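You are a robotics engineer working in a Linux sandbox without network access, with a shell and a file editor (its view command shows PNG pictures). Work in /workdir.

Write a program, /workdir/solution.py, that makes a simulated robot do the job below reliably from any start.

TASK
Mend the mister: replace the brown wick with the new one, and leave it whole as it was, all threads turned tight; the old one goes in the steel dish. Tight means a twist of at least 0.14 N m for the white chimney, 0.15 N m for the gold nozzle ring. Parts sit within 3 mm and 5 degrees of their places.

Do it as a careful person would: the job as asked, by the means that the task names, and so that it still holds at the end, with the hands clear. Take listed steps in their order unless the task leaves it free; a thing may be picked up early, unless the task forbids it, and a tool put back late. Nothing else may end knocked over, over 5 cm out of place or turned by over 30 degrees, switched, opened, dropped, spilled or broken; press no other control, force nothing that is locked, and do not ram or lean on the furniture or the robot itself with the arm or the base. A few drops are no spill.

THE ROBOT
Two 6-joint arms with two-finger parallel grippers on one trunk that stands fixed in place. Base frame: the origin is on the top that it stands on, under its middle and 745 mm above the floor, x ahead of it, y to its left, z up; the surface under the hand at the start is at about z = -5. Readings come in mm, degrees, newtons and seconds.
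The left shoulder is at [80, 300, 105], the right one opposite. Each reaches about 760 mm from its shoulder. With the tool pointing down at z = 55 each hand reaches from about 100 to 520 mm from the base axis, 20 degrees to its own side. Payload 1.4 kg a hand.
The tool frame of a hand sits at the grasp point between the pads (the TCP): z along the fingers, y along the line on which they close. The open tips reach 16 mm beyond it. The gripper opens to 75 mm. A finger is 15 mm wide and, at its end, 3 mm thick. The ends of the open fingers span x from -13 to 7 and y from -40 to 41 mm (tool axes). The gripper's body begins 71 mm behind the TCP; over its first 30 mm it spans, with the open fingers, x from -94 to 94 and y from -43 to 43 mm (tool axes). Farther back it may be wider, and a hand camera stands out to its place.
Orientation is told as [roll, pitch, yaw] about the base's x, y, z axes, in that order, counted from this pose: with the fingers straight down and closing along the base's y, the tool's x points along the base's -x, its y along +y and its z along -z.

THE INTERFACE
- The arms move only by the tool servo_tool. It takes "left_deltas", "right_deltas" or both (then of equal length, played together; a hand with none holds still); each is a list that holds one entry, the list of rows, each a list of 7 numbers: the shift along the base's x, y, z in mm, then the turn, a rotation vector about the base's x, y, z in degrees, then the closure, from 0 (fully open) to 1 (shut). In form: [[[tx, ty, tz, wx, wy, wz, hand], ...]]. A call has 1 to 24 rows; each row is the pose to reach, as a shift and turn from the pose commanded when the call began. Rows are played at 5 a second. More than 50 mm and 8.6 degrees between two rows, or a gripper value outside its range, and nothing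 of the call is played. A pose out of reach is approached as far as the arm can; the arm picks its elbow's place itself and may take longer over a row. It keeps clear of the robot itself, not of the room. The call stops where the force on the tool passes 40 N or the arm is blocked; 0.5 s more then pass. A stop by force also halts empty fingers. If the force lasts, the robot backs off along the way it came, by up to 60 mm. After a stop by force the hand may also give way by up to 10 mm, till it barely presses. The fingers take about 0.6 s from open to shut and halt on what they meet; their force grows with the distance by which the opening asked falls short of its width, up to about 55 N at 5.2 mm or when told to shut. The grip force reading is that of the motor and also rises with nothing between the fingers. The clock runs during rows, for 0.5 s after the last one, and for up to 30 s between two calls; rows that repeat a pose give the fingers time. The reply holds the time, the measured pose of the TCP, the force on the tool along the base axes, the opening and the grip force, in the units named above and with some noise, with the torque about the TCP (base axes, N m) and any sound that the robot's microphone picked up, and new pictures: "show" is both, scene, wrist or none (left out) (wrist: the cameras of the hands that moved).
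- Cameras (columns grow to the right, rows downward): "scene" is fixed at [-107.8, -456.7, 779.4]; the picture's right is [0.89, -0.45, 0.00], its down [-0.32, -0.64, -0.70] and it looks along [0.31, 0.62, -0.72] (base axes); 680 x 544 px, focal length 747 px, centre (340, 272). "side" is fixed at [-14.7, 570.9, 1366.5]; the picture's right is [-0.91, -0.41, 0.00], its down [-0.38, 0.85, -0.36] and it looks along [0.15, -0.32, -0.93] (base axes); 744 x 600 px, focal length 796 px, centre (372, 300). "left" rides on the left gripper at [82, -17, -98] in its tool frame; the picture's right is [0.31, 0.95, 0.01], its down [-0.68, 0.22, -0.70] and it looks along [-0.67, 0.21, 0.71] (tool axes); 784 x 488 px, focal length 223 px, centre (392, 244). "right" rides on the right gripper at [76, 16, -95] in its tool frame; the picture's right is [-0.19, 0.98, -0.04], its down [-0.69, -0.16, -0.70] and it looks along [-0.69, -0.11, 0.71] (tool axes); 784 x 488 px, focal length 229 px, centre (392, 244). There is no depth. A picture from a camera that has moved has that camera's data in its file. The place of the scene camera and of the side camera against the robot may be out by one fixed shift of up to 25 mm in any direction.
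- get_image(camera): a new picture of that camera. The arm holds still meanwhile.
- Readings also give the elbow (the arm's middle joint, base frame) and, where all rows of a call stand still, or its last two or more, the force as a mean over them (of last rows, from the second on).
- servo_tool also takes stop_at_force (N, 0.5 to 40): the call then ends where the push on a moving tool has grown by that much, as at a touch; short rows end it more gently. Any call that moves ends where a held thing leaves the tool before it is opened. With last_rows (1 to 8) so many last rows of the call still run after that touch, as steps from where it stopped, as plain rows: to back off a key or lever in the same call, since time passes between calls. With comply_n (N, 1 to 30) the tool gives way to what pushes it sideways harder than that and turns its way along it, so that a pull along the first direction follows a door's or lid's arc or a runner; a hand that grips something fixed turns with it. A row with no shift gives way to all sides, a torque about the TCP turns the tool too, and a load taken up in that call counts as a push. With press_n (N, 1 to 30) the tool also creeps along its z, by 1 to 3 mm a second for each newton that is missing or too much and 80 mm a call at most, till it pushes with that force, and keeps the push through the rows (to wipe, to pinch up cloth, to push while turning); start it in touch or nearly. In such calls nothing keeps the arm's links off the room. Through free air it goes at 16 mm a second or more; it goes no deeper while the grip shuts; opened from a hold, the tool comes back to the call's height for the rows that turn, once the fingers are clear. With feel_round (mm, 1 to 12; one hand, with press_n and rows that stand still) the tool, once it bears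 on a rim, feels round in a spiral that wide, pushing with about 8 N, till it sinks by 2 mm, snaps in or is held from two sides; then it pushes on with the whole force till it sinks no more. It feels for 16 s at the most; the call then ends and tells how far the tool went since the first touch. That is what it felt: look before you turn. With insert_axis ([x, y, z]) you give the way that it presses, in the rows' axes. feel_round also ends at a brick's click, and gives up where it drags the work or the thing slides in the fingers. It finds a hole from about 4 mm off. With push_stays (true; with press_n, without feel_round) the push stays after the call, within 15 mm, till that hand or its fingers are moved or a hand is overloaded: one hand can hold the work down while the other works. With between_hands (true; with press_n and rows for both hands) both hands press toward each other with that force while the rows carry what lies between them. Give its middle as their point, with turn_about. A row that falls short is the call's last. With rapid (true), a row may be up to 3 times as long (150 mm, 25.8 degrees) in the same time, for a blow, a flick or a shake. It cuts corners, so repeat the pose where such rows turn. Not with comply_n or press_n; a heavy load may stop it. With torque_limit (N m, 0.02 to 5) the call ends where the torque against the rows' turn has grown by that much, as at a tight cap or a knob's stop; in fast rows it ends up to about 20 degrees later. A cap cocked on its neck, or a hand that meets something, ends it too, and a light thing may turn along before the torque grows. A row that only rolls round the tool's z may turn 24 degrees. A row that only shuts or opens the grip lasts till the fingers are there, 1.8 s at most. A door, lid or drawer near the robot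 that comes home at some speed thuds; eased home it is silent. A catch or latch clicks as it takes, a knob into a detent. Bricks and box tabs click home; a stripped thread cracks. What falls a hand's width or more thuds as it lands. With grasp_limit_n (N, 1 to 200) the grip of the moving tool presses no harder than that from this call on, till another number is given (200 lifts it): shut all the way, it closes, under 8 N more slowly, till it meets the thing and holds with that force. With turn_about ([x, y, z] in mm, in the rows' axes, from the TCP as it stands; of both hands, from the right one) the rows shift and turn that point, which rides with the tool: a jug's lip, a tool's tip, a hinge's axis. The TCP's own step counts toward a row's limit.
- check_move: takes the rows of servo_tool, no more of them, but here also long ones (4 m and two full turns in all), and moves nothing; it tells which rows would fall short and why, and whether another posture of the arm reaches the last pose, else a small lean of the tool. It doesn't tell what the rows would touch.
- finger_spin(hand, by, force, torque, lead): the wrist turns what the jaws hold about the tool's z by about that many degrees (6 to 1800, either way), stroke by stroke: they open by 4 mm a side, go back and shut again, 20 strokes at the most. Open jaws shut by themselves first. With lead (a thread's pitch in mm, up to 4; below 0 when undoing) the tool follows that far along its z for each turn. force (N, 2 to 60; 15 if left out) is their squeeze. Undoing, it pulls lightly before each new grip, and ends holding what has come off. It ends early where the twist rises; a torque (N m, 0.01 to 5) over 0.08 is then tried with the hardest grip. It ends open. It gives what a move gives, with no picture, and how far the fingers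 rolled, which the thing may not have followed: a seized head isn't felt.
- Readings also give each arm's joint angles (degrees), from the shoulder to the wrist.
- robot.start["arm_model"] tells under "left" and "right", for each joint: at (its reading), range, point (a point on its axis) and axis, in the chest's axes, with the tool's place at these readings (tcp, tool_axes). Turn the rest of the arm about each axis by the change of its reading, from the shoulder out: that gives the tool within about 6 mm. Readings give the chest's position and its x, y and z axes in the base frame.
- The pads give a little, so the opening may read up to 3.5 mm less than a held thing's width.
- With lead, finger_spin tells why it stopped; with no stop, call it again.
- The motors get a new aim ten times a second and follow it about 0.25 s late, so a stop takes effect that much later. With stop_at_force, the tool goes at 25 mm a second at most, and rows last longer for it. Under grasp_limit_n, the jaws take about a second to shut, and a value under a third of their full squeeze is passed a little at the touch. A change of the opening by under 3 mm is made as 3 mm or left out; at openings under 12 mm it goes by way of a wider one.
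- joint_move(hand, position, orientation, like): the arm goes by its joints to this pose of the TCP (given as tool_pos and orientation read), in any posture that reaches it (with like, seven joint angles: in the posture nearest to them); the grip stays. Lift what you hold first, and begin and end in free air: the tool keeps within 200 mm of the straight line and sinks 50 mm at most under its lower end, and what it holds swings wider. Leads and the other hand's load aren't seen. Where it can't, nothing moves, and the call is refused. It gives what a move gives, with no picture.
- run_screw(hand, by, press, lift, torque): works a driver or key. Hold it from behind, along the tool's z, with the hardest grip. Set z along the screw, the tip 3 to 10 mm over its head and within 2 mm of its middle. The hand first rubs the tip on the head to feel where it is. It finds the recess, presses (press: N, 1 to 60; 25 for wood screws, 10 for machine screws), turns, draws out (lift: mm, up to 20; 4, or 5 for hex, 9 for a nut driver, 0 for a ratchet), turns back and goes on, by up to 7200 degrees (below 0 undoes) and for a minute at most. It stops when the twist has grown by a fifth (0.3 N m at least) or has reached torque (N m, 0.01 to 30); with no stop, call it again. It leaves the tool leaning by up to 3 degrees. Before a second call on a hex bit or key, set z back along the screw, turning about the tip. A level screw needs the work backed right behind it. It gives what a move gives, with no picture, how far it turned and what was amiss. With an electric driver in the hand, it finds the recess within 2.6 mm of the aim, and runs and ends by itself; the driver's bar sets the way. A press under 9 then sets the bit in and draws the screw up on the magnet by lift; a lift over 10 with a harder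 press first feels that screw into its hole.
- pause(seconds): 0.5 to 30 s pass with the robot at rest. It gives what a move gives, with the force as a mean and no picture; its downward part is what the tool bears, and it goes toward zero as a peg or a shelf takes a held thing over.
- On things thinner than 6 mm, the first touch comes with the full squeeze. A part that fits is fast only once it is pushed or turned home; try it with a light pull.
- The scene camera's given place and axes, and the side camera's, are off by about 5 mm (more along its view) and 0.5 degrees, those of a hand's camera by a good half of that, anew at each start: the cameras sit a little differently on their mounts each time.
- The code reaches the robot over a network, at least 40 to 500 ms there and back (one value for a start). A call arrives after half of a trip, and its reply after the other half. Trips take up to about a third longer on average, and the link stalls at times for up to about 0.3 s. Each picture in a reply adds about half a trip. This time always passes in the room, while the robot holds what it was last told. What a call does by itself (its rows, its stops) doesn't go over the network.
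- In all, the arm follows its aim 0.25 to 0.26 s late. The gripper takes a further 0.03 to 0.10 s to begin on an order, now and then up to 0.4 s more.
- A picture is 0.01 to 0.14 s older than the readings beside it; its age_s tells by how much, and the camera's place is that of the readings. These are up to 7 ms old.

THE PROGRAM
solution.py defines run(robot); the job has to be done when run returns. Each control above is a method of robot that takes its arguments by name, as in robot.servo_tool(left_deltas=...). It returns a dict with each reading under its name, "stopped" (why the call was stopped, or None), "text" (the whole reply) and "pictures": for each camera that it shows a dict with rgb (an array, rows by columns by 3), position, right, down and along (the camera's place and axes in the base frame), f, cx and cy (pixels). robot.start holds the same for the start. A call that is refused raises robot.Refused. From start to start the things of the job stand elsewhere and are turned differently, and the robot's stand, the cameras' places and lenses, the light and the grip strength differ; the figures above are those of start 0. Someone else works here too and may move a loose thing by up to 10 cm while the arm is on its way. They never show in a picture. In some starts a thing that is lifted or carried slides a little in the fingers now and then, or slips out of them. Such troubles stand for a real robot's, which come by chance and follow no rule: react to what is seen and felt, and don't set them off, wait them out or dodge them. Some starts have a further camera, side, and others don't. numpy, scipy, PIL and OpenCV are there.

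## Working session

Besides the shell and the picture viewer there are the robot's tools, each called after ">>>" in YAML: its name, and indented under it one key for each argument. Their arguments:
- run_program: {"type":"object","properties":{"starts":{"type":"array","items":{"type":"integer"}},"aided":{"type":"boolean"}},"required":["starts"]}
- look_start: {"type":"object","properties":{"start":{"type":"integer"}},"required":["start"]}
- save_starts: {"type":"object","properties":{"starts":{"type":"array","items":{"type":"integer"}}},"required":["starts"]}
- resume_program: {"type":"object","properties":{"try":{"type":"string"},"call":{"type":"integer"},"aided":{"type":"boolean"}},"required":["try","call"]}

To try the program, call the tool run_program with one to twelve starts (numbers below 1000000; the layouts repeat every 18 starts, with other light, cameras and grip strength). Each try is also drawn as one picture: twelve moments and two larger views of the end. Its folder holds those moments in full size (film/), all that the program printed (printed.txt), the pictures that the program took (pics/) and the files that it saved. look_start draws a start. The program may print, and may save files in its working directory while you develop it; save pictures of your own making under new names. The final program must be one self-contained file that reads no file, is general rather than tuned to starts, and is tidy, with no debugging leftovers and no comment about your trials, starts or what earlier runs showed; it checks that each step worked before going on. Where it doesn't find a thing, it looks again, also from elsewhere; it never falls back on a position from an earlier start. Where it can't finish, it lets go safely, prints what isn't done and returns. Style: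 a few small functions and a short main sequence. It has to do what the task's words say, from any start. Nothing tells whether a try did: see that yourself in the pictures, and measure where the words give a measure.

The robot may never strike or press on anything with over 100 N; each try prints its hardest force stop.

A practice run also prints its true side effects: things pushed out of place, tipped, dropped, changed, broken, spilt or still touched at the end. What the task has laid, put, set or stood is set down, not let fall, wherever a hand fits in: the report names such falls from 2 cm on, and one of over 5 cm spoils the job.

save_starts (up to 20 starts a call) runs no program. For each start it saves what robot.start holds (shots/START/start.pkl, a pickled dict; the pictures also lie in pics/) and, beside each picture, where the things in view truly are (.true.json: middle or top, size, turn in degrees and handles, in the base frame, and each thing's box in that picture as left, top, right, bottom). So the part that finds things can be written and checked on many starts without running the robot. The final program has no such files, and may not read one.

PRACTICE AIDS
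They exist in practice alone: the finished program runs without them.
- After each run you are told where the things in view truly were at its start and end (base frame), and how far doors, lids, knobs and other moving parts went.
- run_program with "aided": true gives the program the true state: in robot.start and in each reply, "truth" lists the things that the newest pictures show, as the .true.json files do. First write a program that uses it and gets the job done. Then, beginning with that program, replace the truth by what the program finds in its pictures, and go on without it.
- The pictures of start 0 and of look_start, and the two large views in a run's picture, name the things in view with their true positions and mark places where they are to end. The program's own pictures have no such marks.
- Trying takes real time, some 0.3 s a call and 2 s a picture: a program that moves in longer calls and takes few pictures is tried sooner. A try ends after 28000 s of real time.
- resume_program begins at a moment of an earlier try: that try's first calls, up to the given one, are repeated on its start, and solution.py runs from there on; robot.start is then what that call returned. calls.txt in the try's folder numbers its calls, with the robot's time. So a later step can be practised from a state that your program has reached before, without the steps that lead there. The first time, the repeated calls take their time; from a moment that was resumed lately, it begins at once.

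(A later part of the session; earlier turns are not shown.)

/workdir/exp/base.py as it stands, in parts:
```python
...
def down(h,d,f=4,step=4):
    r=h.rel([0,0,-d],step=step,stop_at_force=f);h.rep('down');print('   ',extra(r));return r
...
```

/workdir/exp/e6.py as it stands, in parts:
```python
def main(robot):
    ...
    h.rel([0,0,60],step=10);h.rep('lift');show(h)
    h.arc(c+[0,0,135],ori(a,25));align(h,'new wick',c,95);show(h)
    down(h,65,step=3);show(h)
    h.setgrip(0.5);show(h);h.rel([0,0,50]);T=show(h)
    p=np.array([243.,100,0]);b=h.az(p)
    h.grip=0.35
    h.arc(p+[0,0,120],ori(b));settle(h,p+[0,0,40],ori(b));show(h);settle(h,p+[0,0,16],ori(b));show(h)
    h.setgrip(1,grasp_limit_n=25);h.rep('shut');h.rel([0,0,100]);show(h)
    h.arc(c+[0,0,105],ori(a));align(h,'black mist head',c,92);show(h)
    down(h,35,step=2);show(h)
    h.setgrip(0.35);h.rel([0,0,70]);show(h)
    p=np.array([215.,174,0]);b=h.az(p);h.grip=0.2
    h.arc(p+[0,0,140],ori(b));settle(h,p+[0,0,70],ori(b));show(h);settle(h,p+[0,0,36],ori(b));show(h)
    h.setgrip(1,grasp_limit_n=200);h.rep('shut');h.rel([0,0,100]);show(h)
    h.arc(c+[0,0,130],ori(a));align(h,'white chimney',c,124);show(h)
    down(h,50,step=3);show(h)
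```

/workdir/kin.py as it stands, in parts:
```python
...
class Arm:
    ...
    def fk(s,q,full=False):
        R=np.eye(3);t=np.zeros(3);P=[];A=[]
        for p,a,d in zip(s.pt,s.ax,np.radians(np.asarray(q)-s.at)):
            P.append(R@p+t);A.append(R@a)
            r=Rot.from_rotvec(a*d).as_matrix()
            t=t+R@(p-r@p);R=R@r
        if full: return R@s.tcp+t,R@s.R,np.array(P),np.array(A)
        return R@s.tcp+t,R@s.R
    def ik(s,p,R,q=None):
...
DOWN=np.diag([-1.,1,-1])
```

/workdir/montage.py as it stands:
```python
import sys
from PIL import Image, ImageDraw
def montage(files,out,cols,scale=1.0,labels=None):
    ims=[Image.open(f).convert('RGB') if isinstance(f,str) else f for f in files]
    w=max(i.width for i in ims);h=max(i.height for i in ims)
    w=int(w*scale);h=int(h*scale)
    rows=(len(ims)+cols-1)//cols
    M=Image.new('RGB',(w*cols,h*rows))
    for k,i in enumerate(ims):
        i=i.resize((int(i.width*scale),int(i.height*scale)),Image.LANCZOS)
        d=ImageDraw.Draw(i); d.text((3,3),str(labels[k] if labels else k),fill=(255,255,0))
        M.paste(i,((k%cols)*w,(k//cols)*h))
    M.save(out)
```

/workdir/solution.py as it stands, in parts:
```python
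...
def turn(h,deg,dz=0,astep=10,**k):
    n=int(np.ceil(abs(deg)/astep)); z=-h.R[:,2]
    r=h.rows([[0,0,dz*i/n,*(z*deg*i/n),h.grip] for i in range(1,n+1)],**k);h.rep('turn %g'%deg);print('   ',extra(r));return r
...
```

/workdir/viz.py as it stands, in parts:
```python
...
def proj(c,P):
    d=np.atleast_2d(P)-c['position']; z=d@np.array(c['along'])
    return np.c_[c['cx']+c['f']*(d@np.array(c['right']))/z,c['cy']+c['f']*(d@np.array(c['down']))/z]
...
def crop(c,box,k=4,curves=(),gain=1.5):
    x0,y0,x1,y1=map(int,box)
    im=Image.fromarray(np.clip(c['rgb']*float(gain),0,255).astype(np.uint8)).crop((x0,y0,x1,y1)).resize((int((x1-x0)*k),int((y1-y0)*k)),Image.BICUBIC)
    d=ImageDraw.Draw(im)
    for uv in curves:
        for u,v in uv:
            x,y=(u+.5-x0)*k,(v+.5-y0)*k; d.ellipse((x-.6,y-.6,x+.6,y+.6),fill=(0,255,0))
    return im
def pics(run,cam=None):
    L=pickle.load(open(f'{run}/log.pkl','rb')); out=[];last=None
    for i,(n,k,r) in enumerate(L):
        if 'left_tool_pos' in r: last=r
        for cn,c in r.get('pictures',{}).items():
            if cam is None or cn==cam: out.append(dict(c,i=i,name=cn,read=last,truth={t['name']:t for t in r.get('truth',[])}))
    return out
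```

```bash
cd /workdir
cat > fr.py <<'E'
from kin import *
import sys
np.set_printoptions(precision=2,suppress=True,linewidth=200)
L=pickle.load(open(sys.argv[1]+'/log.pkl','rb'))
st=L[0][2]; side='left'; a=Arm(st,side)
p=np.array(st[side+'_tool_pos'],float);R=Rot.from_euler('xyz',st[side+'_orientation'],degrees=True).as_matrix()@DOWN
q=a.at; qm0=a.at
for n,k,r in L[1:]:
    if n!='servo_tool': continue
    row=np.array(k[side+'_deltas'][0][-1]); p=p+row[:3];R=Rot.from_rotvec(np.radians(row[3:6])).as_matrix()@R
    qn,e=a.ik(p,R,q); qm=np.delete(r[side+'_joint angles'],2)
    pm,Rm=a.fk(qm)
    print('dq',(qn-q).round(1),'err',(qm-qn).round(1),'fk',(pm-r[side+'_tool_pos']).round(1)); q=qn
E
python3 fr.py runs/002_start0 | sed -E 's/ +/ /g' | awk 'NR<12 || NR>17' | head -36
```

```text
dq [ -0.3 -33.8 22.3 -8. 0.5 -0.8] err [-0.3 0.7 -0.1 0.5 -0.5 0.2] fk [ 0.2 0.1 -0.6]
dq [ 65.1 6.2 -13.1 5.9 0.4 -0.4] err [-0.2 -0.2 0.8 -1. -0.4 0.1] fk [-0.1 0. -0.6]
dq [ 0.1 15.7 -2.9 8.5 -0.2 0.3] err [-0.1 -0.7 1. -1.1 0.1 -0.3] fk [-0.1 -0.1 0.1]
dq [-0.1 -0.1 4.9 -4. -0.4 0.3] err [-0.1 -0.2 0.6 0.5 0.5 -0.4] fk [-0.2 0.2 -0.3]
dq [-0.1 -0.4 0.5 -1.9 -0.4 0.2] err [-0.3 -0.1 0.9 -0. 0.2 -0.7] fk [0.1 0. 0.2]
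dq [ 0.2 -0.1 -0.5 0.6 0.3 0.3] err [-0.3 -0. 1. -0.8 -0.1 -0.8] fk [-0.1 0.1 -0.5]
dq [-5.6 -2.7 3.2 0.2 0.4 39.5] err [ 0. 0.4 -0.3 -0.1 -0.2 -1.1] fk [-0.1 0.1 0.2]
dq [-3.5 -6.9 8.2 -1.2 -0.1 41.9] err [ 0.1 0.6 -0.3 0.6 -0. -1.6] fk [ 0.3 0.3 -0.5]
dq [ 8. 9.7 -10.9 1. -0.8 -81.3] err [-0.2 -0.1 0.1 -0.3 0.2 1.5] fk [ 0.1 0.1 -0. ]
dq [ 6.7 -2.8 3.5 -0.1 0.7 -41.5] err [-0. 0.6 -0.6 -0. -0.3 1.4] fk [ 0.3 0.3 -0.4]
dq [ 2.8 -7.4 8.2 -1.4 0.3 -42.1] err [-0.4 0.1 0.1 0.4 -0.3 1.3] fk [ 0.1 0.6 -0.3]
dq [-0.3 0.2 -0.2 0. 0. -0.3] err [ 0.2 -0.4 0.4 -0.5 -0.1 0.1] fk [0.2 0.1 0.1]
dq [-0.3 0.2 -0.2 0. 0. -0.3] err [ 0.1 -0.5 0.4 -0.4 -0.1 0.4] fk [ 0.2 -0.1 -0.2]
dq [-0.3 0.2 -0.2 0. 0. -0.3] err [ 0.2 -0.4 0.3 -0.4 -0.1 0.7] fk [-0.2 -0.3 -0.2]
dq [-0.3 0.2 -0.2 0. 0. -0.3] err [ 0.3 -0.4 0.5 -0.5 -0.1 0.9] fk [-0.2 -0. -0.1]
dq [-0.3 0.2 -0.2 0. 0. -0.3] err [ 0.1 -0.5 0.6 -0.5 -0.1 0.8] fk [0.2 0.2 0. ]
dq [ 0.3 -0.2 0.2 -0. -0. 0.3] err [ 0.1 -0.2 0.2 -0.4 -0.1 0.4] fk [-0.1 0.1 -0.2]
dq [ 0.3 -0.2 0.2 -0. -0. 0.3] err [-0.1 -0.1 0.1 -0.4 -0.1 0.2] fk [0.1 0.3 0. ]
dq [ 0.3 -0.2 0.2 -0. -0. 0.3] err [ 0.1 0.1 -0. -0.3 -0.1 -0.2] fk [-0.1 0.3 -0.6]
dq [ 0.3 -0.2 0.2 -0. -0. 0.3] err [-0.1 0. 0.1 -0.3 -0.1 -0.4] fk [-0.1 0.1 0.3]
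dq [ 0.3 -0.2 0.2 -0. -0. 0.3] err [-0.2 0. 0.2 -0.2 -0.1 -0.6] fk [ 0. 0.4 -0.2]
dq [-0.1 -0.4 0.5 -0.1 0. -0.1] err [-0.2 0. -0. -0.1 -0.1 -0.6] fk [ 0. -0. 0.1]
dq [-0.1 -0.4 0.5 -0.1 0. -0.1] err [-0. 0.2 -0.3 -0.1 -0.1 -0.4] fk [0.2 0.5 0.2]
dq [-0.1 -0.4 0.5 -0.1 0. -0.1] err [-0.1 0.2 -0.2 -0.1 -0.1 -0.3] fk [ 0.2 -0.1 0.1]
dq [-0.1 -0.4 0.5 -0.1 0. -0.1] err [-0. 0.2 -0. 0. -0.1 -0.1] fk [ 0.4 0.1 -0.2]
dq [-0.2 -0.4 0.5 -0.1 0. -0.2] err [ 0. 0.1 0.2 0.1 -0.1 0. ] fk [ 0.1 0.6 -0.3]
dq [ 0.2 0.4 -0.5 0.1 -0. 0.1] err [-0.1 -0.2 0.4 0. -0.1 -0.1] fk [ 0.1 0.3 -0.1]
dq [ 0.1 0.4 -0.5 0.1 -0. 0.1] err [-0.2 -0.1 0.1 -0.1 -0.1 -0.3] fk [ 0.2 -0.1 0.1]
dq [ 0.1 0.4 -0.5 0.1 -0. 0.1] err [-0.1 -0.1 0.1 -0.1 -0.1 -0.4] fk [ 0.2 -0.2 -0.1]
dq [ 0.1 0.4 -0.5 0.1 -0. 0.1] err [-0.2 -0.2 0.1 -0.1 -0.1 -0.6] fk [-0.2 0.2 -0.1]
dq [ 0.1 0.4 -0.5 0.1 -0. 0.1] err [-0.2 -0.3 0.4 -0.3 -0.1 -0.6] fk [ 0.5 0.2 -0.1]
dq [-0. 0.1 -0.5 0.5 0. -0. ] err [-0.1 -0.3 0.6 -0.6 -0.1 -0.5] fk [ 0.1 0.4 -0.2]
dq [-0. 0.1 -0.5 0.5 0. -0. ] err [-0.1 -0.3 0.4 -0.7 -0.1 -0.5] fk [ 0.2 0.3 -0.1]
dq [ 0. 0.1 -0.5 0.5 0. -0. ] err [-0.2 -0.4 0.5 -0.7 -0.1 -0.5] fk [ 0.4 0.1 -0. ]
dq [ 0. 0.1 -0.5 0.5 0. -0. ] err [-0.2 -0.4 0.6 -0.6 -0.1 -0.5] fk [-0.2 0.1 -0. ]
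dq [ 0. 0.1 -0.5 0.5 0. -0. ] err [-0.2 -0.4 0.7 -0.7 -0.1 -0.6] fk [ 0.1 0.3 -0.3]
```

```bash
cd /workdir; cat >> viz.py <<'E'
DOWN=np.diag([-1.,1,-1])
def toolpose(r,side): return np.array(r[side+'_tool_pos'],float),Rot.from_euler('xyz',r[side+'_orientation'],degrees=True).as_matrix()@DOWN
def intool(c,r,side):
    p,R=toolpose(r,side); d=dict(c)
    d['position']=R.T@(np.array(c['position'])-p)
    for k in ('right','down','along'): d[k]=R.T@np.array(c[k])
    return d
E
python3 -c "
from viz import *
M=[]
for i in range(18):
    st=pickle.load(open(f'shots/{i}/start.pkl','rb'))
    for s in ('left','right'):
        c=intool(st['pictures'][s],st,s); M.append(np.r_[c['position'],c['along']])
M=np.array(M);print(M[0::2].mean(0),M[0::2].std(0));print(M[1::2].mean(0),M[1::2].std(0),M.min(0),M.max(0))
P=pics('runs/002_start0','left')
a=crop(P[9],(180,170,560,400),2.6,gain=4);b=crop(P[11],(330,170,430,270),6,gain=4)
st=pickle.load(open('shots/9/start.pkl','rb'));d=crop(st['pictures']['scene'],(400,60,610,250),3,gain=3.5)
st=pickle.load(open('shots/1/start.pkl','rb'));e=crop(st['pictures']['scene'],(345,50,510,240),3,gain=3.5)
W=Image.new('RGB',(1600,1170));W.paste(a,(0,0));W.paste(b,(1000,0));W.paste(d,(0,600));W.paste(e,(640,600));W.save('m1.png')
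"
```

```text
[ 82.09 -15.67 -96.06  -0.65   0.13   0.75] [2.87 3.58 1.84 0.03 0.04 0.03]
[ 80.91  16.74 -96.54  -0.65  -0.13   0.75] [3.07 3.83 1.75 0.04 0.05 0.03] [  74.6   -21.14 -100.     -0.7    -0.21    0.69] [ 87.2   23.69 -93.34  -0.59   0.21   0.81]
```

View /workdir/m1.png

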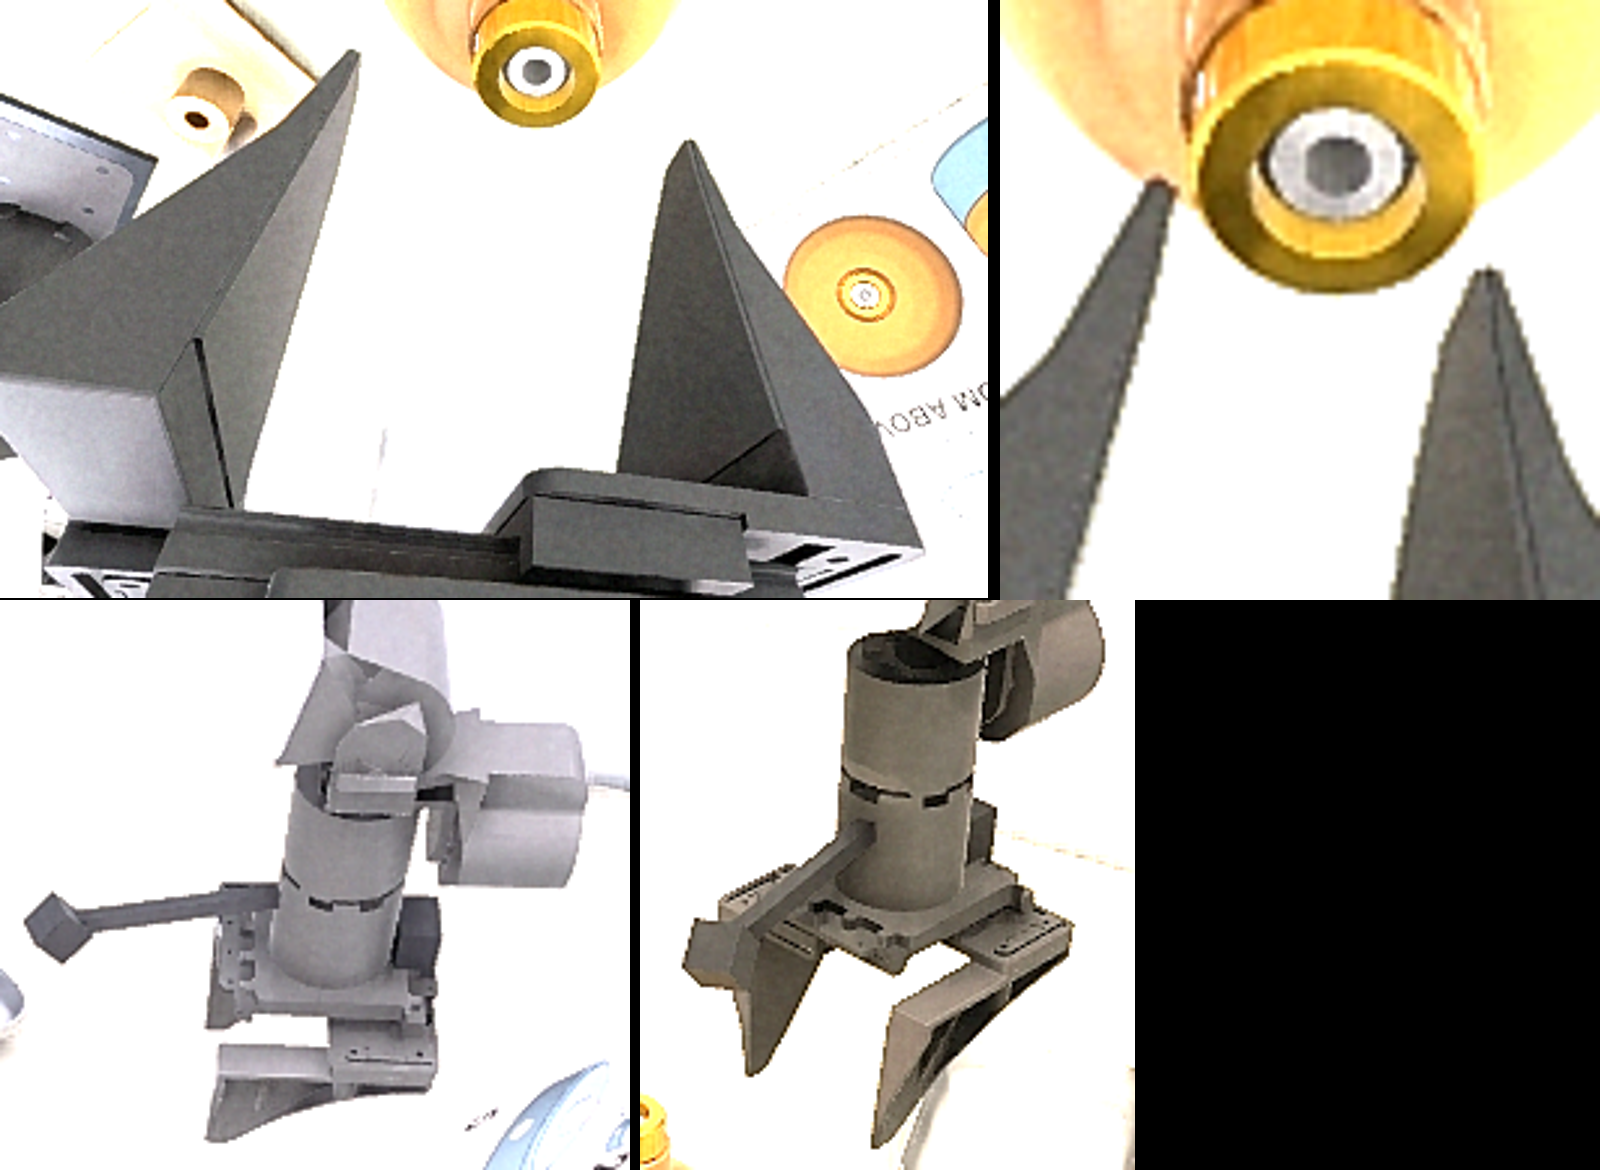

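```bash
cd /workdir; cat > dev_edges.py <<'E'
import numpy as np, cv2
from viz import *
def tone(rgb):
    return cv2.GaussianBlur(np.log(rgb.astype(np.float32)+25),(0,0),0.6)
def sample(img,uv):
    uv=np.asarray(uv,np.float32); sh=uv.shape[:-1]; uv=uv.reshape(sh[0],-1,2)
    return cv2.remap(img,uv[...,0],uv[...,1],cv2.INTER_CUBIC,borderMode=cv2.BORDER_REPLICATE).reshape(*sh,-1)
def snap(img,uv,n,reach,sign=0):
    t=np.arange(-reach-1,reach+1.01,0.5)
    tang=np.c_[-n[:,1],n[:,0]]
    v=sum(sample(img,uv[:,None]+t[None,:,None]*n[:,None]+k*tang[:,None]) for k in (-1,0,1))/3
    d=v[:,2:]-v[:,:-2]
    g=np.linalg.norm(d,axis=2) if not sign else np.maximum(sign*d.mean(2),0)*1.7
    t=t[1:-1]
    pk=(g[:,1:-1]>=g[:,:-2])&(g[:,1:-1]>g[:,2:])
    sc=pk*np.sqrt(g[:,1:-1])*np.exp(-0.5*(t[1:-1]/reach)**2)
    k=sc.argmax(1)+1;i=np.arange(len(uv))
    a,b,c=g[i,k-1],g[i,k],g[i,k+1]
    off=t[k]+0.25*np.clip((a-c)/np.minimum(a-2*b+c,-1e-9),-1,1)
    return off,b*pk[i,k-1]
def cproj(c,P):  # pixel-index coordinates
    return proj(c,P)-0.5
E
cat > dev_fingers.py <<'E'
from dev_edges import *
from scipy.optimize import least_squares
views=[]
for i in range(18):
    st=pickle.load(open(f'shots/{i}/start.pkl','rb'))
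    for s in ('left','right'):
        views.append((len(views),intool(st['pictures'][s],st,s),st[s+'_width']))
# polyline: B2,B1,F1,F2,K,N ; y is measured from the pad
V0=np.array([[-30,0,-20],[-6,0,16],[6,0,16],[6,2.5,16],[7,6,-3],[8,26,-36.]])
def poly(x):
    V=V0.copy(); V[0,0]+=x[0];V[1,0]+=x[1];V[2:4,0]+=x[2];V[3,1]+=x[3];V[4]+=[x[4],x[5],x[6]];V[5,:2]+=x[7:9];V[1:4,2]+=x[9];V[:,1]+=x[10];V[1,2]+=x[11];return V
SEG=[(0,np.linspace(0.05,.95,14)),(1,np.linspace(.2,.8,4)),(2,np.array([.4,.6])),(3,np.linspace(.12,.85,10)),(4,np.linspace(.15,.95,10))]
def pts(V,w):
    P=[];T=[]
    for sg in (1,-1):
        W=(V+[0,w/2,0])*[1,sg,1]
        for k,u in SEG:
            P.append(W[k]+u[:,None]*(W[k+1]-W[k]));T.append(np.tile(sg*(W[k+1]-W[k])/np.linalg.norm(W[k+1]-W[k]),(len(u),1)))
    return np.vstack(P),np.vstack(T)
def cam(c,d): return dict(c,position=c['position']+d)
x=np.zeros(12);D=np.zeros((36,3));imgs=[tone(v[1]['rgb']) for v in views]
for it,reach in enumerate([10,10,7,5,4,3,2,2]):
    obs=[]
    for (k,c,w),img in zip(views,imgs):
        P,T=pts(poly(x),w);uv=cproj(cam(c,D[k]),P);t=cproj(cam(c,D[k]),P+T*.1)-uv;t/=np.linalg.norm(t,axis=1)[:,None];n=np.c_[t[:,1],-t[:,0]]
        o,g=snap(img,uv,n,reach,1);obs.append((uv+o[:,None]*n,n,np.minimum(g/0.3,1)))
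    def res(z):
        V=poly(z[:12]);r=[z[:12]/8,z[12:]/8]
        for (k,c,w),(e,n,g) in zip(views,obs): r.append(((cproj(cam(c,z[12+3*k:15+3*k]),pts(V,w)[0])-e)*n).sum(1)*g)
        return np.concatenate(r)
    z=least_squares(res,np.r_[x,D.ravel()],loss='soft_l1',f_scale=.4,max_nfev=8).x;x=z[:12];D=z[12:].reshape(-1,3)
    print(reach,np.median(np.abs(res(z)[120:])),D.mean(0),D.std(0))
print(poly(x));print(np.median(res(z)[120:].reshape(36,-1),0))
ims=[]
for k in (0,1,6,19):
    c=cam(views[k][1],D[k]);uv=cproj(c,pts(poly(x),75)[0]);m=uv.mean(0);ims.append(crop(c,(m[0]-130,m[1]-65,m[0]+130,m[1]+65),3,[uv],2))
montage(ims,'m1.png',2)
E
python3 dev_fingers.py; python3 - <<'E'
import json,glob,numpy as np
A=[]
for i in range(18):
    T={}
    for f in glob.glob(f'/workdir/shots/{i}/pics/*.true.json'):
        for t in json.load(open(f))['things']: T[t['name']]=t
    try:
        z0=T['mister tank']['foot_top_z'][0]
        A.append([*T['mister tank']['size'][1:],*T['wooden cover']['size'][1:],*T['white chimney']['size'][1:],*T['gold nozzle ring']['size'],*T['new wick']['size'][1:],*T['wick stand']['size'][1:]]+[v-z0 for n in ('wooden cover','white chimney','gold nozzle ring','new wick') for v in T[n]['foot_top_z']])
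    except KeyError as e: print(i,e)
A=np.array(A);s=A.sum(1)/A[0].sum();s*=(A[:,0]/s).mean()/105;np.set_printoptions(precision=2,suppress=True,linewidth=200)
print(s);print((A/s[:,None]).mean(0));print((A/s[:,None]).std(0))
E
```

```text
10 0.34904966072621696 [ 0.26 -0.49  0.19] [2.43 1.92 1.93]
10 0.18512559524136696 [ 0.28 -0.48  0.27] [2.46 1.91 2.48]
7 0.1476657745832773 [ 0.07 -0.47 -0.06] [2.53 1.95 3.1 ]
5 0.13691959778195834 [ 0.07 -0.47 -0.06] [2.53 1.95 3.11]
4 0.1349954312672006 [ 0.07 -0.47 -0.06] [2.53 1.95 3.11]
3 0.13560986322581792 [ 0.07 -0.47 -0.06] [2.53 1.95 3.11]
2 0.13260613582406766 [ 0.07 -0.47 -0.06] [2.53 1.95 3.11]
2 0.1347174630663697 [ 0.07 -0.47 -0.06] [2.53 1.95 3.11]
[[-31.79  -0.16 -20.  ]
 [ -5.7   -0.16  14.9 ]
 [  6.16  -0.16  14.37]
 [  6.16   2.31  14.37]
 [  6.83   6.72 -12.96]
 [  6.8   16.47 -36.  ]]
[ 0.49  0.38  0.33  0.16  0.06 -0.02 -0.11 -0.24 -0.23 -0.16 -0.05  0.06  0.2   0.28  0.1  -0.03 -0.04 -0.07  0.1  -0.    0.02 -0.02 -0.01 -0.03  0.01 -0.02 -0.01  0.01 -0.01  0.01  0.02  0.02  0.03
  0.    0.05  0.07  0.04  0.02  0.05  0.05  0.34  0.2   0.11  0.05 -0.01 -0.1  -0.16 -0.28 -0.28 -0.18 -0.06  0.01  0.13  0.2  -0.07 -0.07 -0.12 -0.18  0.08 -0.02  0.   -0.   -0.03 -0.   -0.01  0.
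  0.   -0.01  0.03  0.   -0.04 -0.02 -0.05 -0.05 -0.06 -0.07 -0.05 -0.07 -0.05 -0.05]
1 'wick stand'
[1.   1.05 1.14 1.09 1.04 1.08 1.06 1.05 1.15 1.12 1.05 1.03 1.05 1.05 1.04 1.11 1.11]
[105.    60.08 105.    73.03  37.56  77.49  29.93  28.67  13.29   9.44  65.73  84.46  30.86  43.98 117.08  48.87 126.19 117.03 130.1    8.34  74.08]
[0.3  0.28 0.3  0.26 0.29 0.28 0.28 0.24 0.2  0.24 0.25 0.25 0.28 0.33 0.3  0.25 0.27 0.28 0.3  0.33 0.3 ]
```

View /workdir/m1.png

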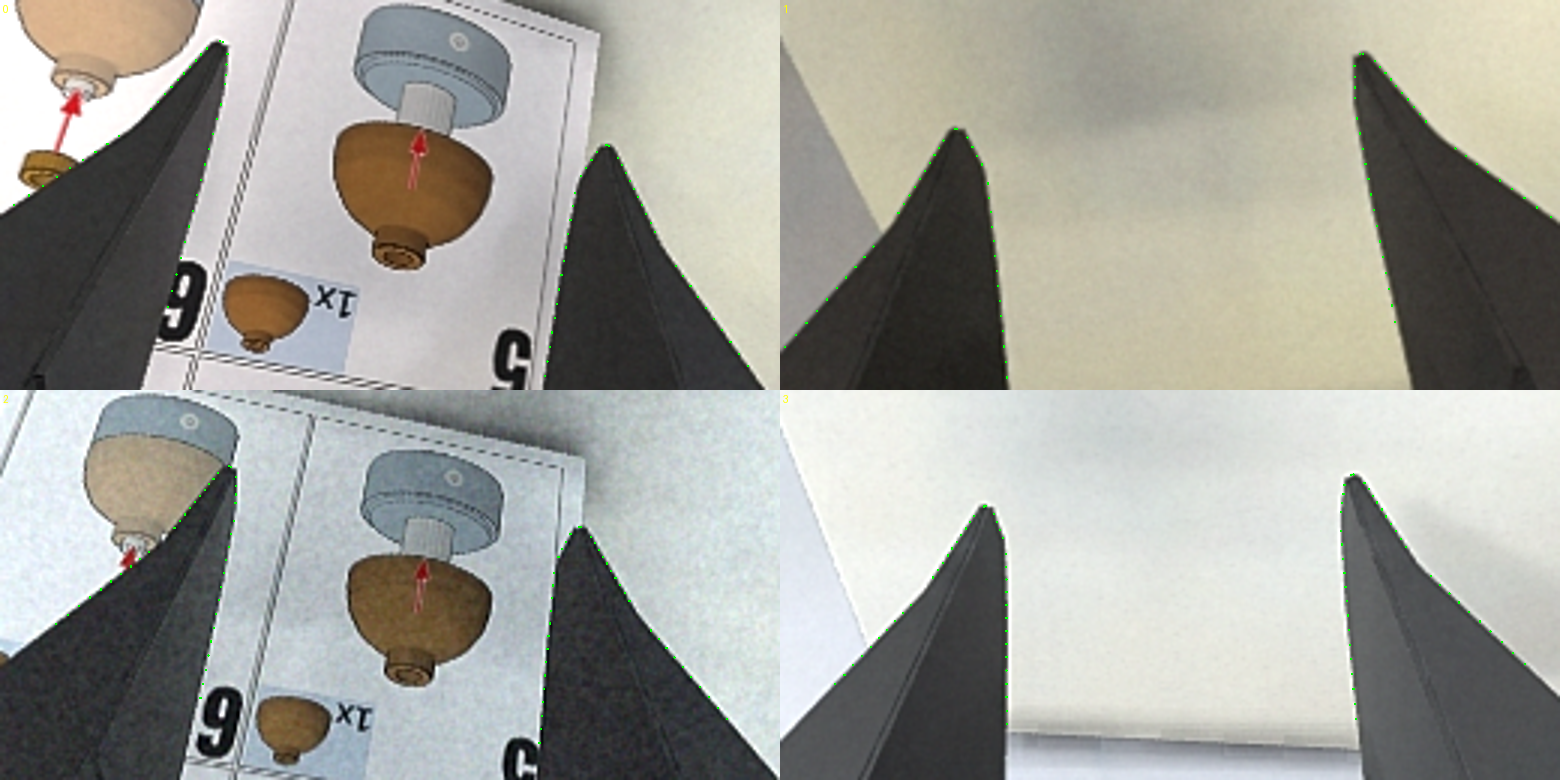

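```bash
cd /workdir
mkdir -p src; cat > src/a_head.py <<'E'
"""Change the wick of the oil mister.

The mister is taken apart (ring, cover, chimney, mist head, wick), the parts are stood on the
table, the wicks are swapped and everything is put back. Each round part is found by fitting
its outline to the hand camera's picture. Lengths are in mm, angles in degrees.
"""
from dataclasses import dataclass, replace

import cv2
import numpy as np
from scipy.spatial.transform import Rotation

UP = np.array([0.0, 0.0, 1.0])
DOWN = np.diag([-1.0, 1.0, -1.0])


class Failed(Exception):
    """A step could not be done."""


def unit(v):
    return v / np.maximum(np.linalg.norm(v, axis=-1, keepdims=True), 1e-9)


def rot(vector):
    return Rotation.from_rotvec(np.asarray(vector, float), degrees=True).as_matrix()


def rotvec(matrix):
    return Rotation.from_matrix(matrix).as_rotvec(degrees=True)


def angle(a, b):
    return np.degrees(np.arctan2(np.linalg.norm(np.cross(a, b)), np.dot(a, b)))


def swing(a, b):
    """The shortest rotation that takes direction a to direction b."""
    return rot(unit(np.cross(a, b)) * angle(a, b))


def heading(degrees):
    return rot(UP * degrees)[:, 0]


def grid(*axes):
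    return np.stack(np.meshgrid(*axes, indexing="ij"), -1).reshape(-1, len(axes))


E
cat > src/b_shapes.py <<'E'
# ---------------------------------------------------------------- shapes

@dataclass(frozen=True)
class Shape:
    """A turned part at scale 1: (radius, height) along its outside, then inward over its top.

    Heights are those in the assembled mister, so assembled parts share one origin.
    """
    name: str
    profile: tuple
    rims: tuple  # the corners of the profile that show as lines

    @property
    def foot(self):
        return self.profile[0][1]

    @property
    def top(self):
        return self.profile[-1][1]

    @property
    def radius(self):
        return max(r for r, _ in self.profile)


TANK = Shape("tank", ((52.5, 0), (52.5, 44), (47.5, 44), (47.5, 49), (14.5, 49), (14.5, 58.5), (13, 60.1), (7, 60.1)), (1, 2, 3, 4, 6, 7))
WICK = Shape("wick", ((3.7, 11.3), (4.7, 12.3), (4.7, 76), (3.7, 77)), (0, 3))
HEAD = Shape("mist head", ((12.5, 60.1), (12.5, 81.5), (11, 83.3), (8.5, 83.3)), (0, 2, 3))
CHIMNEY = Shape("chimney", ((18.8, 48.9), (18.8, 88), (8, 90), (8, 124.5), (6.5, 126.3), (3.5, 126.3)), (0, 1, 4, 5))
COVER = Shape("cover", ((52.5, 44), (52.5, 54), (51.5, 62), (49, 71), (45, 80), (39, 88), (32, 95), (24, 100.5), (16.5, 104), (16.5, 117.05), (9, 117.05)), (0, 9, 10))
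RING = Shape("nozzle ring", ((14.6, 117.05), (14.6, 130.2), (8.5, 130.2)), (0, 1, 2))

# Outline of an open finger in the tool frame, y counted from its pad.
FINGER = np.array([[-31.8, -0.15, -20], [-5.7, -0.15, 14.9], [6.2, -0.15, 14.4], [6.2, 2.3, 14.4],
                   [6.8, 6.7, -13], [6.8, 16.5, -36]])


@dataclass
class Body:
    """One or more coaxial shapes at a pose."""
    shapes: tuple
    origin: np.ndarray
    axis: np.ndarray
    scale: float

    def at(self, height):
        return self.origin + self.axis * self.scale * height

    def placed(self, height, point, axis=None):
        """The same body with the given height of its axis at the given point."""
        axis = self.axis if axis is None else axis
        return replace(self, origin=point - axis * self.scale * height, axis=axis)

    def moved(self, turn, shift):
        return replace(self, origin=turn @ self.origin + shift, axis=turn @ self.axis)

    def local(self, points):
        """Radius and height of points, at scale 1."""
        d = (points - self.origin) / self.scale
        z = d @ self.axis
        return np.sqrt(np.maximum((d * d).sum(-1) - z * z, 0)), z

    def holds(self, points, margin=-0.3):
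        r, z = self.local(points)
        inside = np.zeros(z.shape, bool)
        for shape in self.shapes:
            rs, zs = np.array(shape.profile).T
            inside |= r < np.interp(z, zs + 1e-4 * np.arange(len(zs)), rs, left=-99, right=-99) + margin
        return inside

    def outline(self, eye, step=1.5):
        """Points on the rims and flanks as seen from eye, with their tangents."""
        (far,), (high,) = self.local(eye[None])
        u = unit(eye - self.at(high) + 1e-6)
        v = np.cross(self.axis, u)
        rows = []
        for shape in self.shapes:
            corners = np.array(shape.profile, float)
            for r, z in corners[list(shape.rims)]:
                n = int(2 * np.pi * r / (step * (1 + r / 30))) + 4
                rows.append(np.c_[np.full(n, r), np.full(n, z), (np.arange(n) + 0.5) * 2 * np.pi / n])
            for a, b in zip(corners, corners[1:]):
                if b[1] - a[1] < 2.5:
                    continue
                n = int(np.linalg.norm(b - a) / step / (1 + a[0] / 60)) + 1
                r, z = (a + (b - a) * (np.arange(n)[:, None] + 0.5) / n).T
                cos = (r + (b[0] - a[0]) / (b[1] - a[1]) * (high - z)) / max(far, 1e-6)
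                for side in (1, -1):
                    rows.append(np.c_[r, z, side * np.arccos(np.clip(cos, -1, 1))][np.abs(cos) < 1])
        r, z, t = np.vstack(rows).T[:, :, None]
        points = self.origin + self.scale * (r * (np.cos(t) * u + np.sin(t) * v) + z * self.axis)
        return points, np.cos(t) * v - np.sin(t) * u


E
cat > src/c_vision.py <<'E'
# ---------------------------------------------------------------- pictures and outline fitting

class View:
    """A picture with its camera. Pixels marked in `hidden` are left out of every fit."""

    def __init__(self, picture):
        self.rgb = np.asarray(picture["rgb"], np.float32)
        self.eye = np.array(picture["position"], float)
        self.axes = np.array([picture[k] for k in ("right", "down", "along")], float)
        self.f, self.centre = picture["f"], np.array([picture["cx"], picture["cy"]]) - 0.5
        self.tone = cv2.GaussianBlur(np.log(self.rgb + 25), (0, 0), 0.6)
        self.hidden = np.zeros(self.rgb.shape[:2], np.uint8)
        self.maps = {}

    def project(self, points):
        d = (points - self.eye) @ self.axes.T
        return self.centre + self.f * d[..., :2] / np.maximum(d[..., 2:], 1e-3)

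    def ground(self, uv, z):
        """Where the rays through pixels meet the level z."""
        uv = (np.asarray(uv, float) - self.centre) / self.f
        ray = uv @ self.axes[:2] + self.axes[2]
        return self.eye + ray * (z - self.eye[2]) / np.minimum(ray[..., 2:], -1e-3)

    def normals(self, points, tangents):
        t = unit(self.project(points + 0.05 * tangents) - self.project(points))
        return np.stack([t[..., 1], -t[..., 0]], -1)

    def read(self, image, uv):
        """Nearest pixel values, and whether each pixel is in sight."""
        h, w = self.hidden.shape
        u, v = np.moveaxis(np.clip(uv + 0.5, 0, [w - 1, h - 1]).astype(np.int32), -1, 0)
        return image[v, u], (u > 2) & (u < w - 3) & (v > 2) & (v < h - 3) & (self.hidden[v, u] == 0)

    def hide(self, points, grow=2):
        """Mark the convex hull of points as hidden."""
        points = points[(points - self.eye) @ self.axes[2] > 5]
        if len(points) > 2:
            hull = cv2.convexHull(np.clip(self.project(points), -9000, 9000).round().astype(np.int32))
            cv2.fillConvexPoly(self.hidden, hull, 1)
            cv2.polylines(self.hidden, [hull], True, 1, 2 * grow + 1)

    def edge_map(self, blur):
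        """Edge strength (0 to 1) along the doubled angle of the gradient."""
        if blur not in self.maps:
            gx, gy = (cv2.Sobel(self.tone, cv2.CV_32F, *d, scale=1 / 8) for d in ((1, 0), (0, 1)))
            xx, yy, xy = (gx * gx).sum(2), (gy * gy).sum(2), (gx * gy).sum(2)
            floor = 4 * np.median(xx + yy) + 0.03 ** 2
            field = np.dstack([xx - yy, 2 * xy]) / (xx + yy + floor)[..., None]
            self.maps[blur] = cv2.GaussianBlur(field, (0, 0), blur)
        return self.maps[blur]

    def match(self, points, normals, blur):
        """Mean agreement of the picture's edges with sets of outline points (last axis but one)."""
        field, seen = self.read(self.edge_map(blur), self.project(points))
        nx, ny = normals[..., 0], normals[..., 1]
        agree = field[..., 0] * (nx * nx - ny * ny) + field[..., 1] * 2 * nx * ny
        return (agree * seen).sum(-1) / np.maximum(seen.sum(-1), 0.6 * seen.shape[-1])

    def snap(self, uv, normals, reach, brighter=False):
        """Distance along each normal to the best edge within reach, and its strength."""
        t = np.arange(-reach - 1, reach + 1.01, 0.5)
        line = uv[:, None] + t[:, None] * normals[:, None]
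        beside = (normals[:, ::-1] * [-1, 1])[:, None]
        values = sum(cv2.remap(self.tone, (line + k * beside).astype(np.float32), None, cv2.INTER_CUBIC,
                               borderMode=cv2.BORDER_REPLICATE) for k in (-1, 0, 1)) / 3
        slope = values[:, 2:] - values[:, :-2]
        g = np.maximum(slope.mean(2), 0) * 1.7 if brighter else np.linalg.norm(slope, axis=2)
        peak = (g[:, 1:-1] >= g[:, :-2]) & (g[:, 1:-1] > g[:, 2:])
        k = (peak * np.sqrt(g[:, 1:-1]) * np.exp(-0.5 * (t[2:-2] / reach) ** 2)).argmax(1)
        i = np.arange(len(uv))
        a, b, c = g[i, k], g[i, k + 1], g[i, k + 2]
        return t[k + 2] + 0.25 * np.clip((a - c) / np.minimum(a - 2 * b + c, -1e-9), -1, 1), b * peak[i, k]

    def outline(self, body, others=(), step=1.5):
        """The part of a body's outline that neither it nor the others hide, with picture normals."""
        points, tangents = body.outline(self.eye, step)
        ray = points[:, None] + np.geomspace(1.5, 120, 26)[:, None] * unit(self.eye - points)[:, None]
        free = ~body.holds(ray).any(1)
        for other in others:
            free &= ~other.holds(ray, 1.0).any(1)
        return points[free], self.normals(points[free], tangents[free])

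    def pull(self, points, normals, reach, brighter=False):
        """Per outline point in sight: pixels to its edge, weight, and pixels per mm of shift."""
        uv = self.project(points)
        seen = self.read(self.hidden, uv)[1]
        if seen.sum() < 8:
            return np.zeros((0, 3)), np.zeros(0), np.zeros(0), np.zeros((0, 3))
        points, normals, uv = points[seen], normals[seen], uv[seen]
        miss, strength = self.snap(uv, normals, reach, brighter)
        slope = np.stack([((self.project(points + 0.1 * e) - uv) * normals).sum(1) for e in np.eye(3)], 1)
        return points, miss, np.clip((strength - 0.015) / 0.08, 0, 1), 10 * slope


def robust_step(jacobian, miss, weight, reach, prior, offset):
    """One step of reweighted least squares; `prior` rows pull `offset` towards zero."""
    step = np.zeros(jacobian.shape[1])
    for _ in range(4):
        w = weight / (1 + ((miss - jacobian @ step) / (0.15 + 0.25 * reach)) ** 2) ** 2
        info = jacobian.T * w @ jacobian + prior.T @ prior
        step = np.linalg.solve(info, jacobian.T * w @ miss - prior.T @ offset)
    return step


def refine(view, body, others=(), slack=(8, 8, 4), lean=3.0, pivot=None, reaches=(4, 3, 2, 1.5, 1.5)):
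    """Fit a body's pose to a picture; returns it with the share of its outline found.

    slack (mm in x, y, z) and lean say how far the pivot and the axis may stray from the guess.
    """
    pivot = np.mean([(s.foot + s.top) / 2 for s in body.shapes]) if pivot is None else pivot
    guess, prior = body, np.diag(1 / np.r_[slack, [np.radians(lean)] * 3])
    for reach in reaches:
        points, miss, weight, slope = view.pull(*view.outline(body, others), reach)
        if len(points) == 0:
            return guess, 0.0
        centre = body.at(pivot)
        offset = prior @ np.r_[centre - guess.at(pivot), np.cross(guess.axis, body.axis)]
        step = robust_step(np.c_[slope, np.cross(points - centre, slope)], miss, weight, reach, prior, offset)
        body = body.placed(pivot, centre + step[:3], rot(np.degrees(step[3:])) @ body.axis)
    return body, float(np.mean((np.abs(miss) < 0.9) * np.minimum(2 * weight, 1)))


def scan(view, body, radius, others=(), step=1.5, blur=1.2):
    """The best places for a body within radius of where it is, on its own level: (score, body)."""
    level = swing(UP, body.axis)[:, :2].T
    half = min(radius, 16 * step)
    fine = grid(*[np.arange(-half, half + 0.01, step)] * 2) @ level
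    n = int(np.ceil((radius - half) / (2 * half)))
    found = []
    for patch in grid(*[np.arange(-n, n + 1) * 2 * half] * 2) @ level:
        there = replace(body, origin=body.origin + patch)
        points, normals = view.outline(there, others, max(2.0, step))
        if len(points) > 8:
            score = view.match(points + fine[:, None], normals, blur)
            found.append((score.max(), replace(there, origin=there.origin + fine[score.argmax()])))
    return sorted(found, key=lambda f: -f[0])


def finger_outline(width):
    points, tangents = [], []
    for side in (1, -1):
        corners = (FINGER + [0, width / 2, 0]) * [1, side, 1]
        for a, b, n in zip(corners, corners[1:], (12, 4, 2, 10, 10)):
            points.append(a + (b - a) * np.linspace(0, 1, n + 2)[1:-1, None])
            tangents.append(np.tile(side * unit(b - a), (n, 1)))
    return np.vstack(points), np.vstack(tangents)


def mount_error(view, tool, turn, width):
    """How far a hand camera sits from its given place (tool axes), from its open fingers."""
    points, tangents = finger_outline(width)
    points, tangents = points @ turn.T + tool, tangents @ turn.T
    normals = view.normals(points, tangents)
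    shifts = grid(*[np.arange(-9, 9.1, 1.5)] * 3)
    uv = view.project(points + shifts[:, None])
    grey = view.tone.mean(2)
    contrast = view.read(grey, uv + 2 * normals)[0] - view.read(grey, uv - 2 * normals)[0]
    shift = shifts[np.minimum(contrast, 0.4).mean(1).argmax()]
    for reach in (4, 3, 2, 1.5):
        _, miss, weight, slope = view.pull(points + shift, normals, reach, brighter=True)
        shift = shift + robust_step(slope, miss, weight, reach, np.eye(3) / 8, shift / 8)
    return -shift @ turn


def hide_hand(view, tool, turn, width):
    back = [[-27, 6.7, -13], [-27, 0, -13], [6.8, 0, -13]]
    tip = np.vstack([FINGER[1:5], [[-5.7, 2.3, 14.9]], back])
    root = np.vstack([FINGER[4:5], back, grid([-70, 8], [0, 30], [-56])])
    for piece in (tip, root):
        for side in (1, -1):
            view.hide((piece + [0, width / 2, 0]) * [1, side, 1] @ turn.T + tool)
    view.hide(grid([-90, 5], [-75, 75], [-58, -130]) @ turn.T + tool)


E
cat > build.py <<'E'
import glob,sys
src=''.join(open(f).read() for f in sorted(glob.glob('/workdir/src/*.py'))).rstrip()+'\n'
open('/workdir/sol.py','w').write(src)
if len(sys.argv)>1:
    extra=''.join('\n\n'+open(f).read() for f in sys.argv[1:] if f!='final')
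    open('/workdir/solution.py','w').write(src+extra)
E
python3 build.py; cat > dev_prof.py <<'E'
from viz import *
import sol
from sol import *
def wrist(c,side,mount):
    v=View(c); p,R=toolpose(c['read'],side); v.eye=v.eye+R@mount; hide_hand(v,p,R,c['read'][side+'_width']); return v
def getmount(start,side):
    st=pickle.load(open(f'shots/{start}/start.pkl','rb')); p,R=toolpose(st,side)
    return mount_error(View(st['pictures'][side]),p,R,st[side+'_width'])
NAME={'mister tank':TANK,'wooden cover':COVER,'gold nozzle ring':RING,'white chimney':CHIMNEY,'black mist head':HEAD,'brown wick':WICK,'new wick':WICK}
def tbody(t,shapes,s=1.0):
    sh=NAME[t['name']]; return Body(shapes,np.zeros(3),UP,s).placed((sh.foot+sh.top)/2,np.array(t['centre']))
def draw(c,v,bodies,k=3,pad=12):
    U=[]
    for b in bodies:
        P,_=v.outline(b,[o for o in bodies if o is not b]);uv=v.project(P);U.append(uv[v.read(v.hidden,uv)[1]])
    A=np.vstack(U);lo=A.min(0)-pad;hi=A.max(0)+pad
    return crop(c,(*lo,*hi),k,U)
if __name__=='__main__':
    m=getmount(0,'left');print(m)
    P4=pics('runs/004_start0','left');P6=pics('runs/006_start0','left');P2=pics('runs/002_start0','left')
    ims=[]
    for c,sh in ((P2[3],(TANK,COVER,RING)),(P4[3],(TANK,COVER,CHIMNEY)),(P4[16],(TANK,CHIMNEY)),(P4[14],(TANK,CHIMNEY)),(P6[5],(TANK,HEAD)),(P6[16],(TANK,WICK))):
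        v=wrist(c,'left',m);b=tbody(c['truth']['mister tank'],sh)
        b1=scan(v,b,12)[0][1];b2,q=refine(v,b1);print(q,b2.at(60)-b.at(60),b2.axis)
        ims.append(draw(c,v,[b2],2.6))
    montage(ims,'m1.png',3)
E
python3 dev_prof.py
```

```text
[-2.96 -2.11  5.11]
0.7279411554336548 [-2.71 -2.26  1.15] [0.03 0.01 1.  ]
0.7731016874313354 [ 2.2  -9.26  1.4 ] [0.01 0.02 1.  ]
0.7777976989746094 [-3.61 -1.46  1.42] [0.02 0.04 1.  ]
0.7219564914703369 [-4.35 -4.82  1.37] [0.02 0.04 1.  ]
0.6306113600730896 [-1.39 -4.73  2.31] [0.05 0.   1.  ]
0.6760735511779785 [-1.28 -2.12  1.02] [0.03 0.02 1.  ]
```

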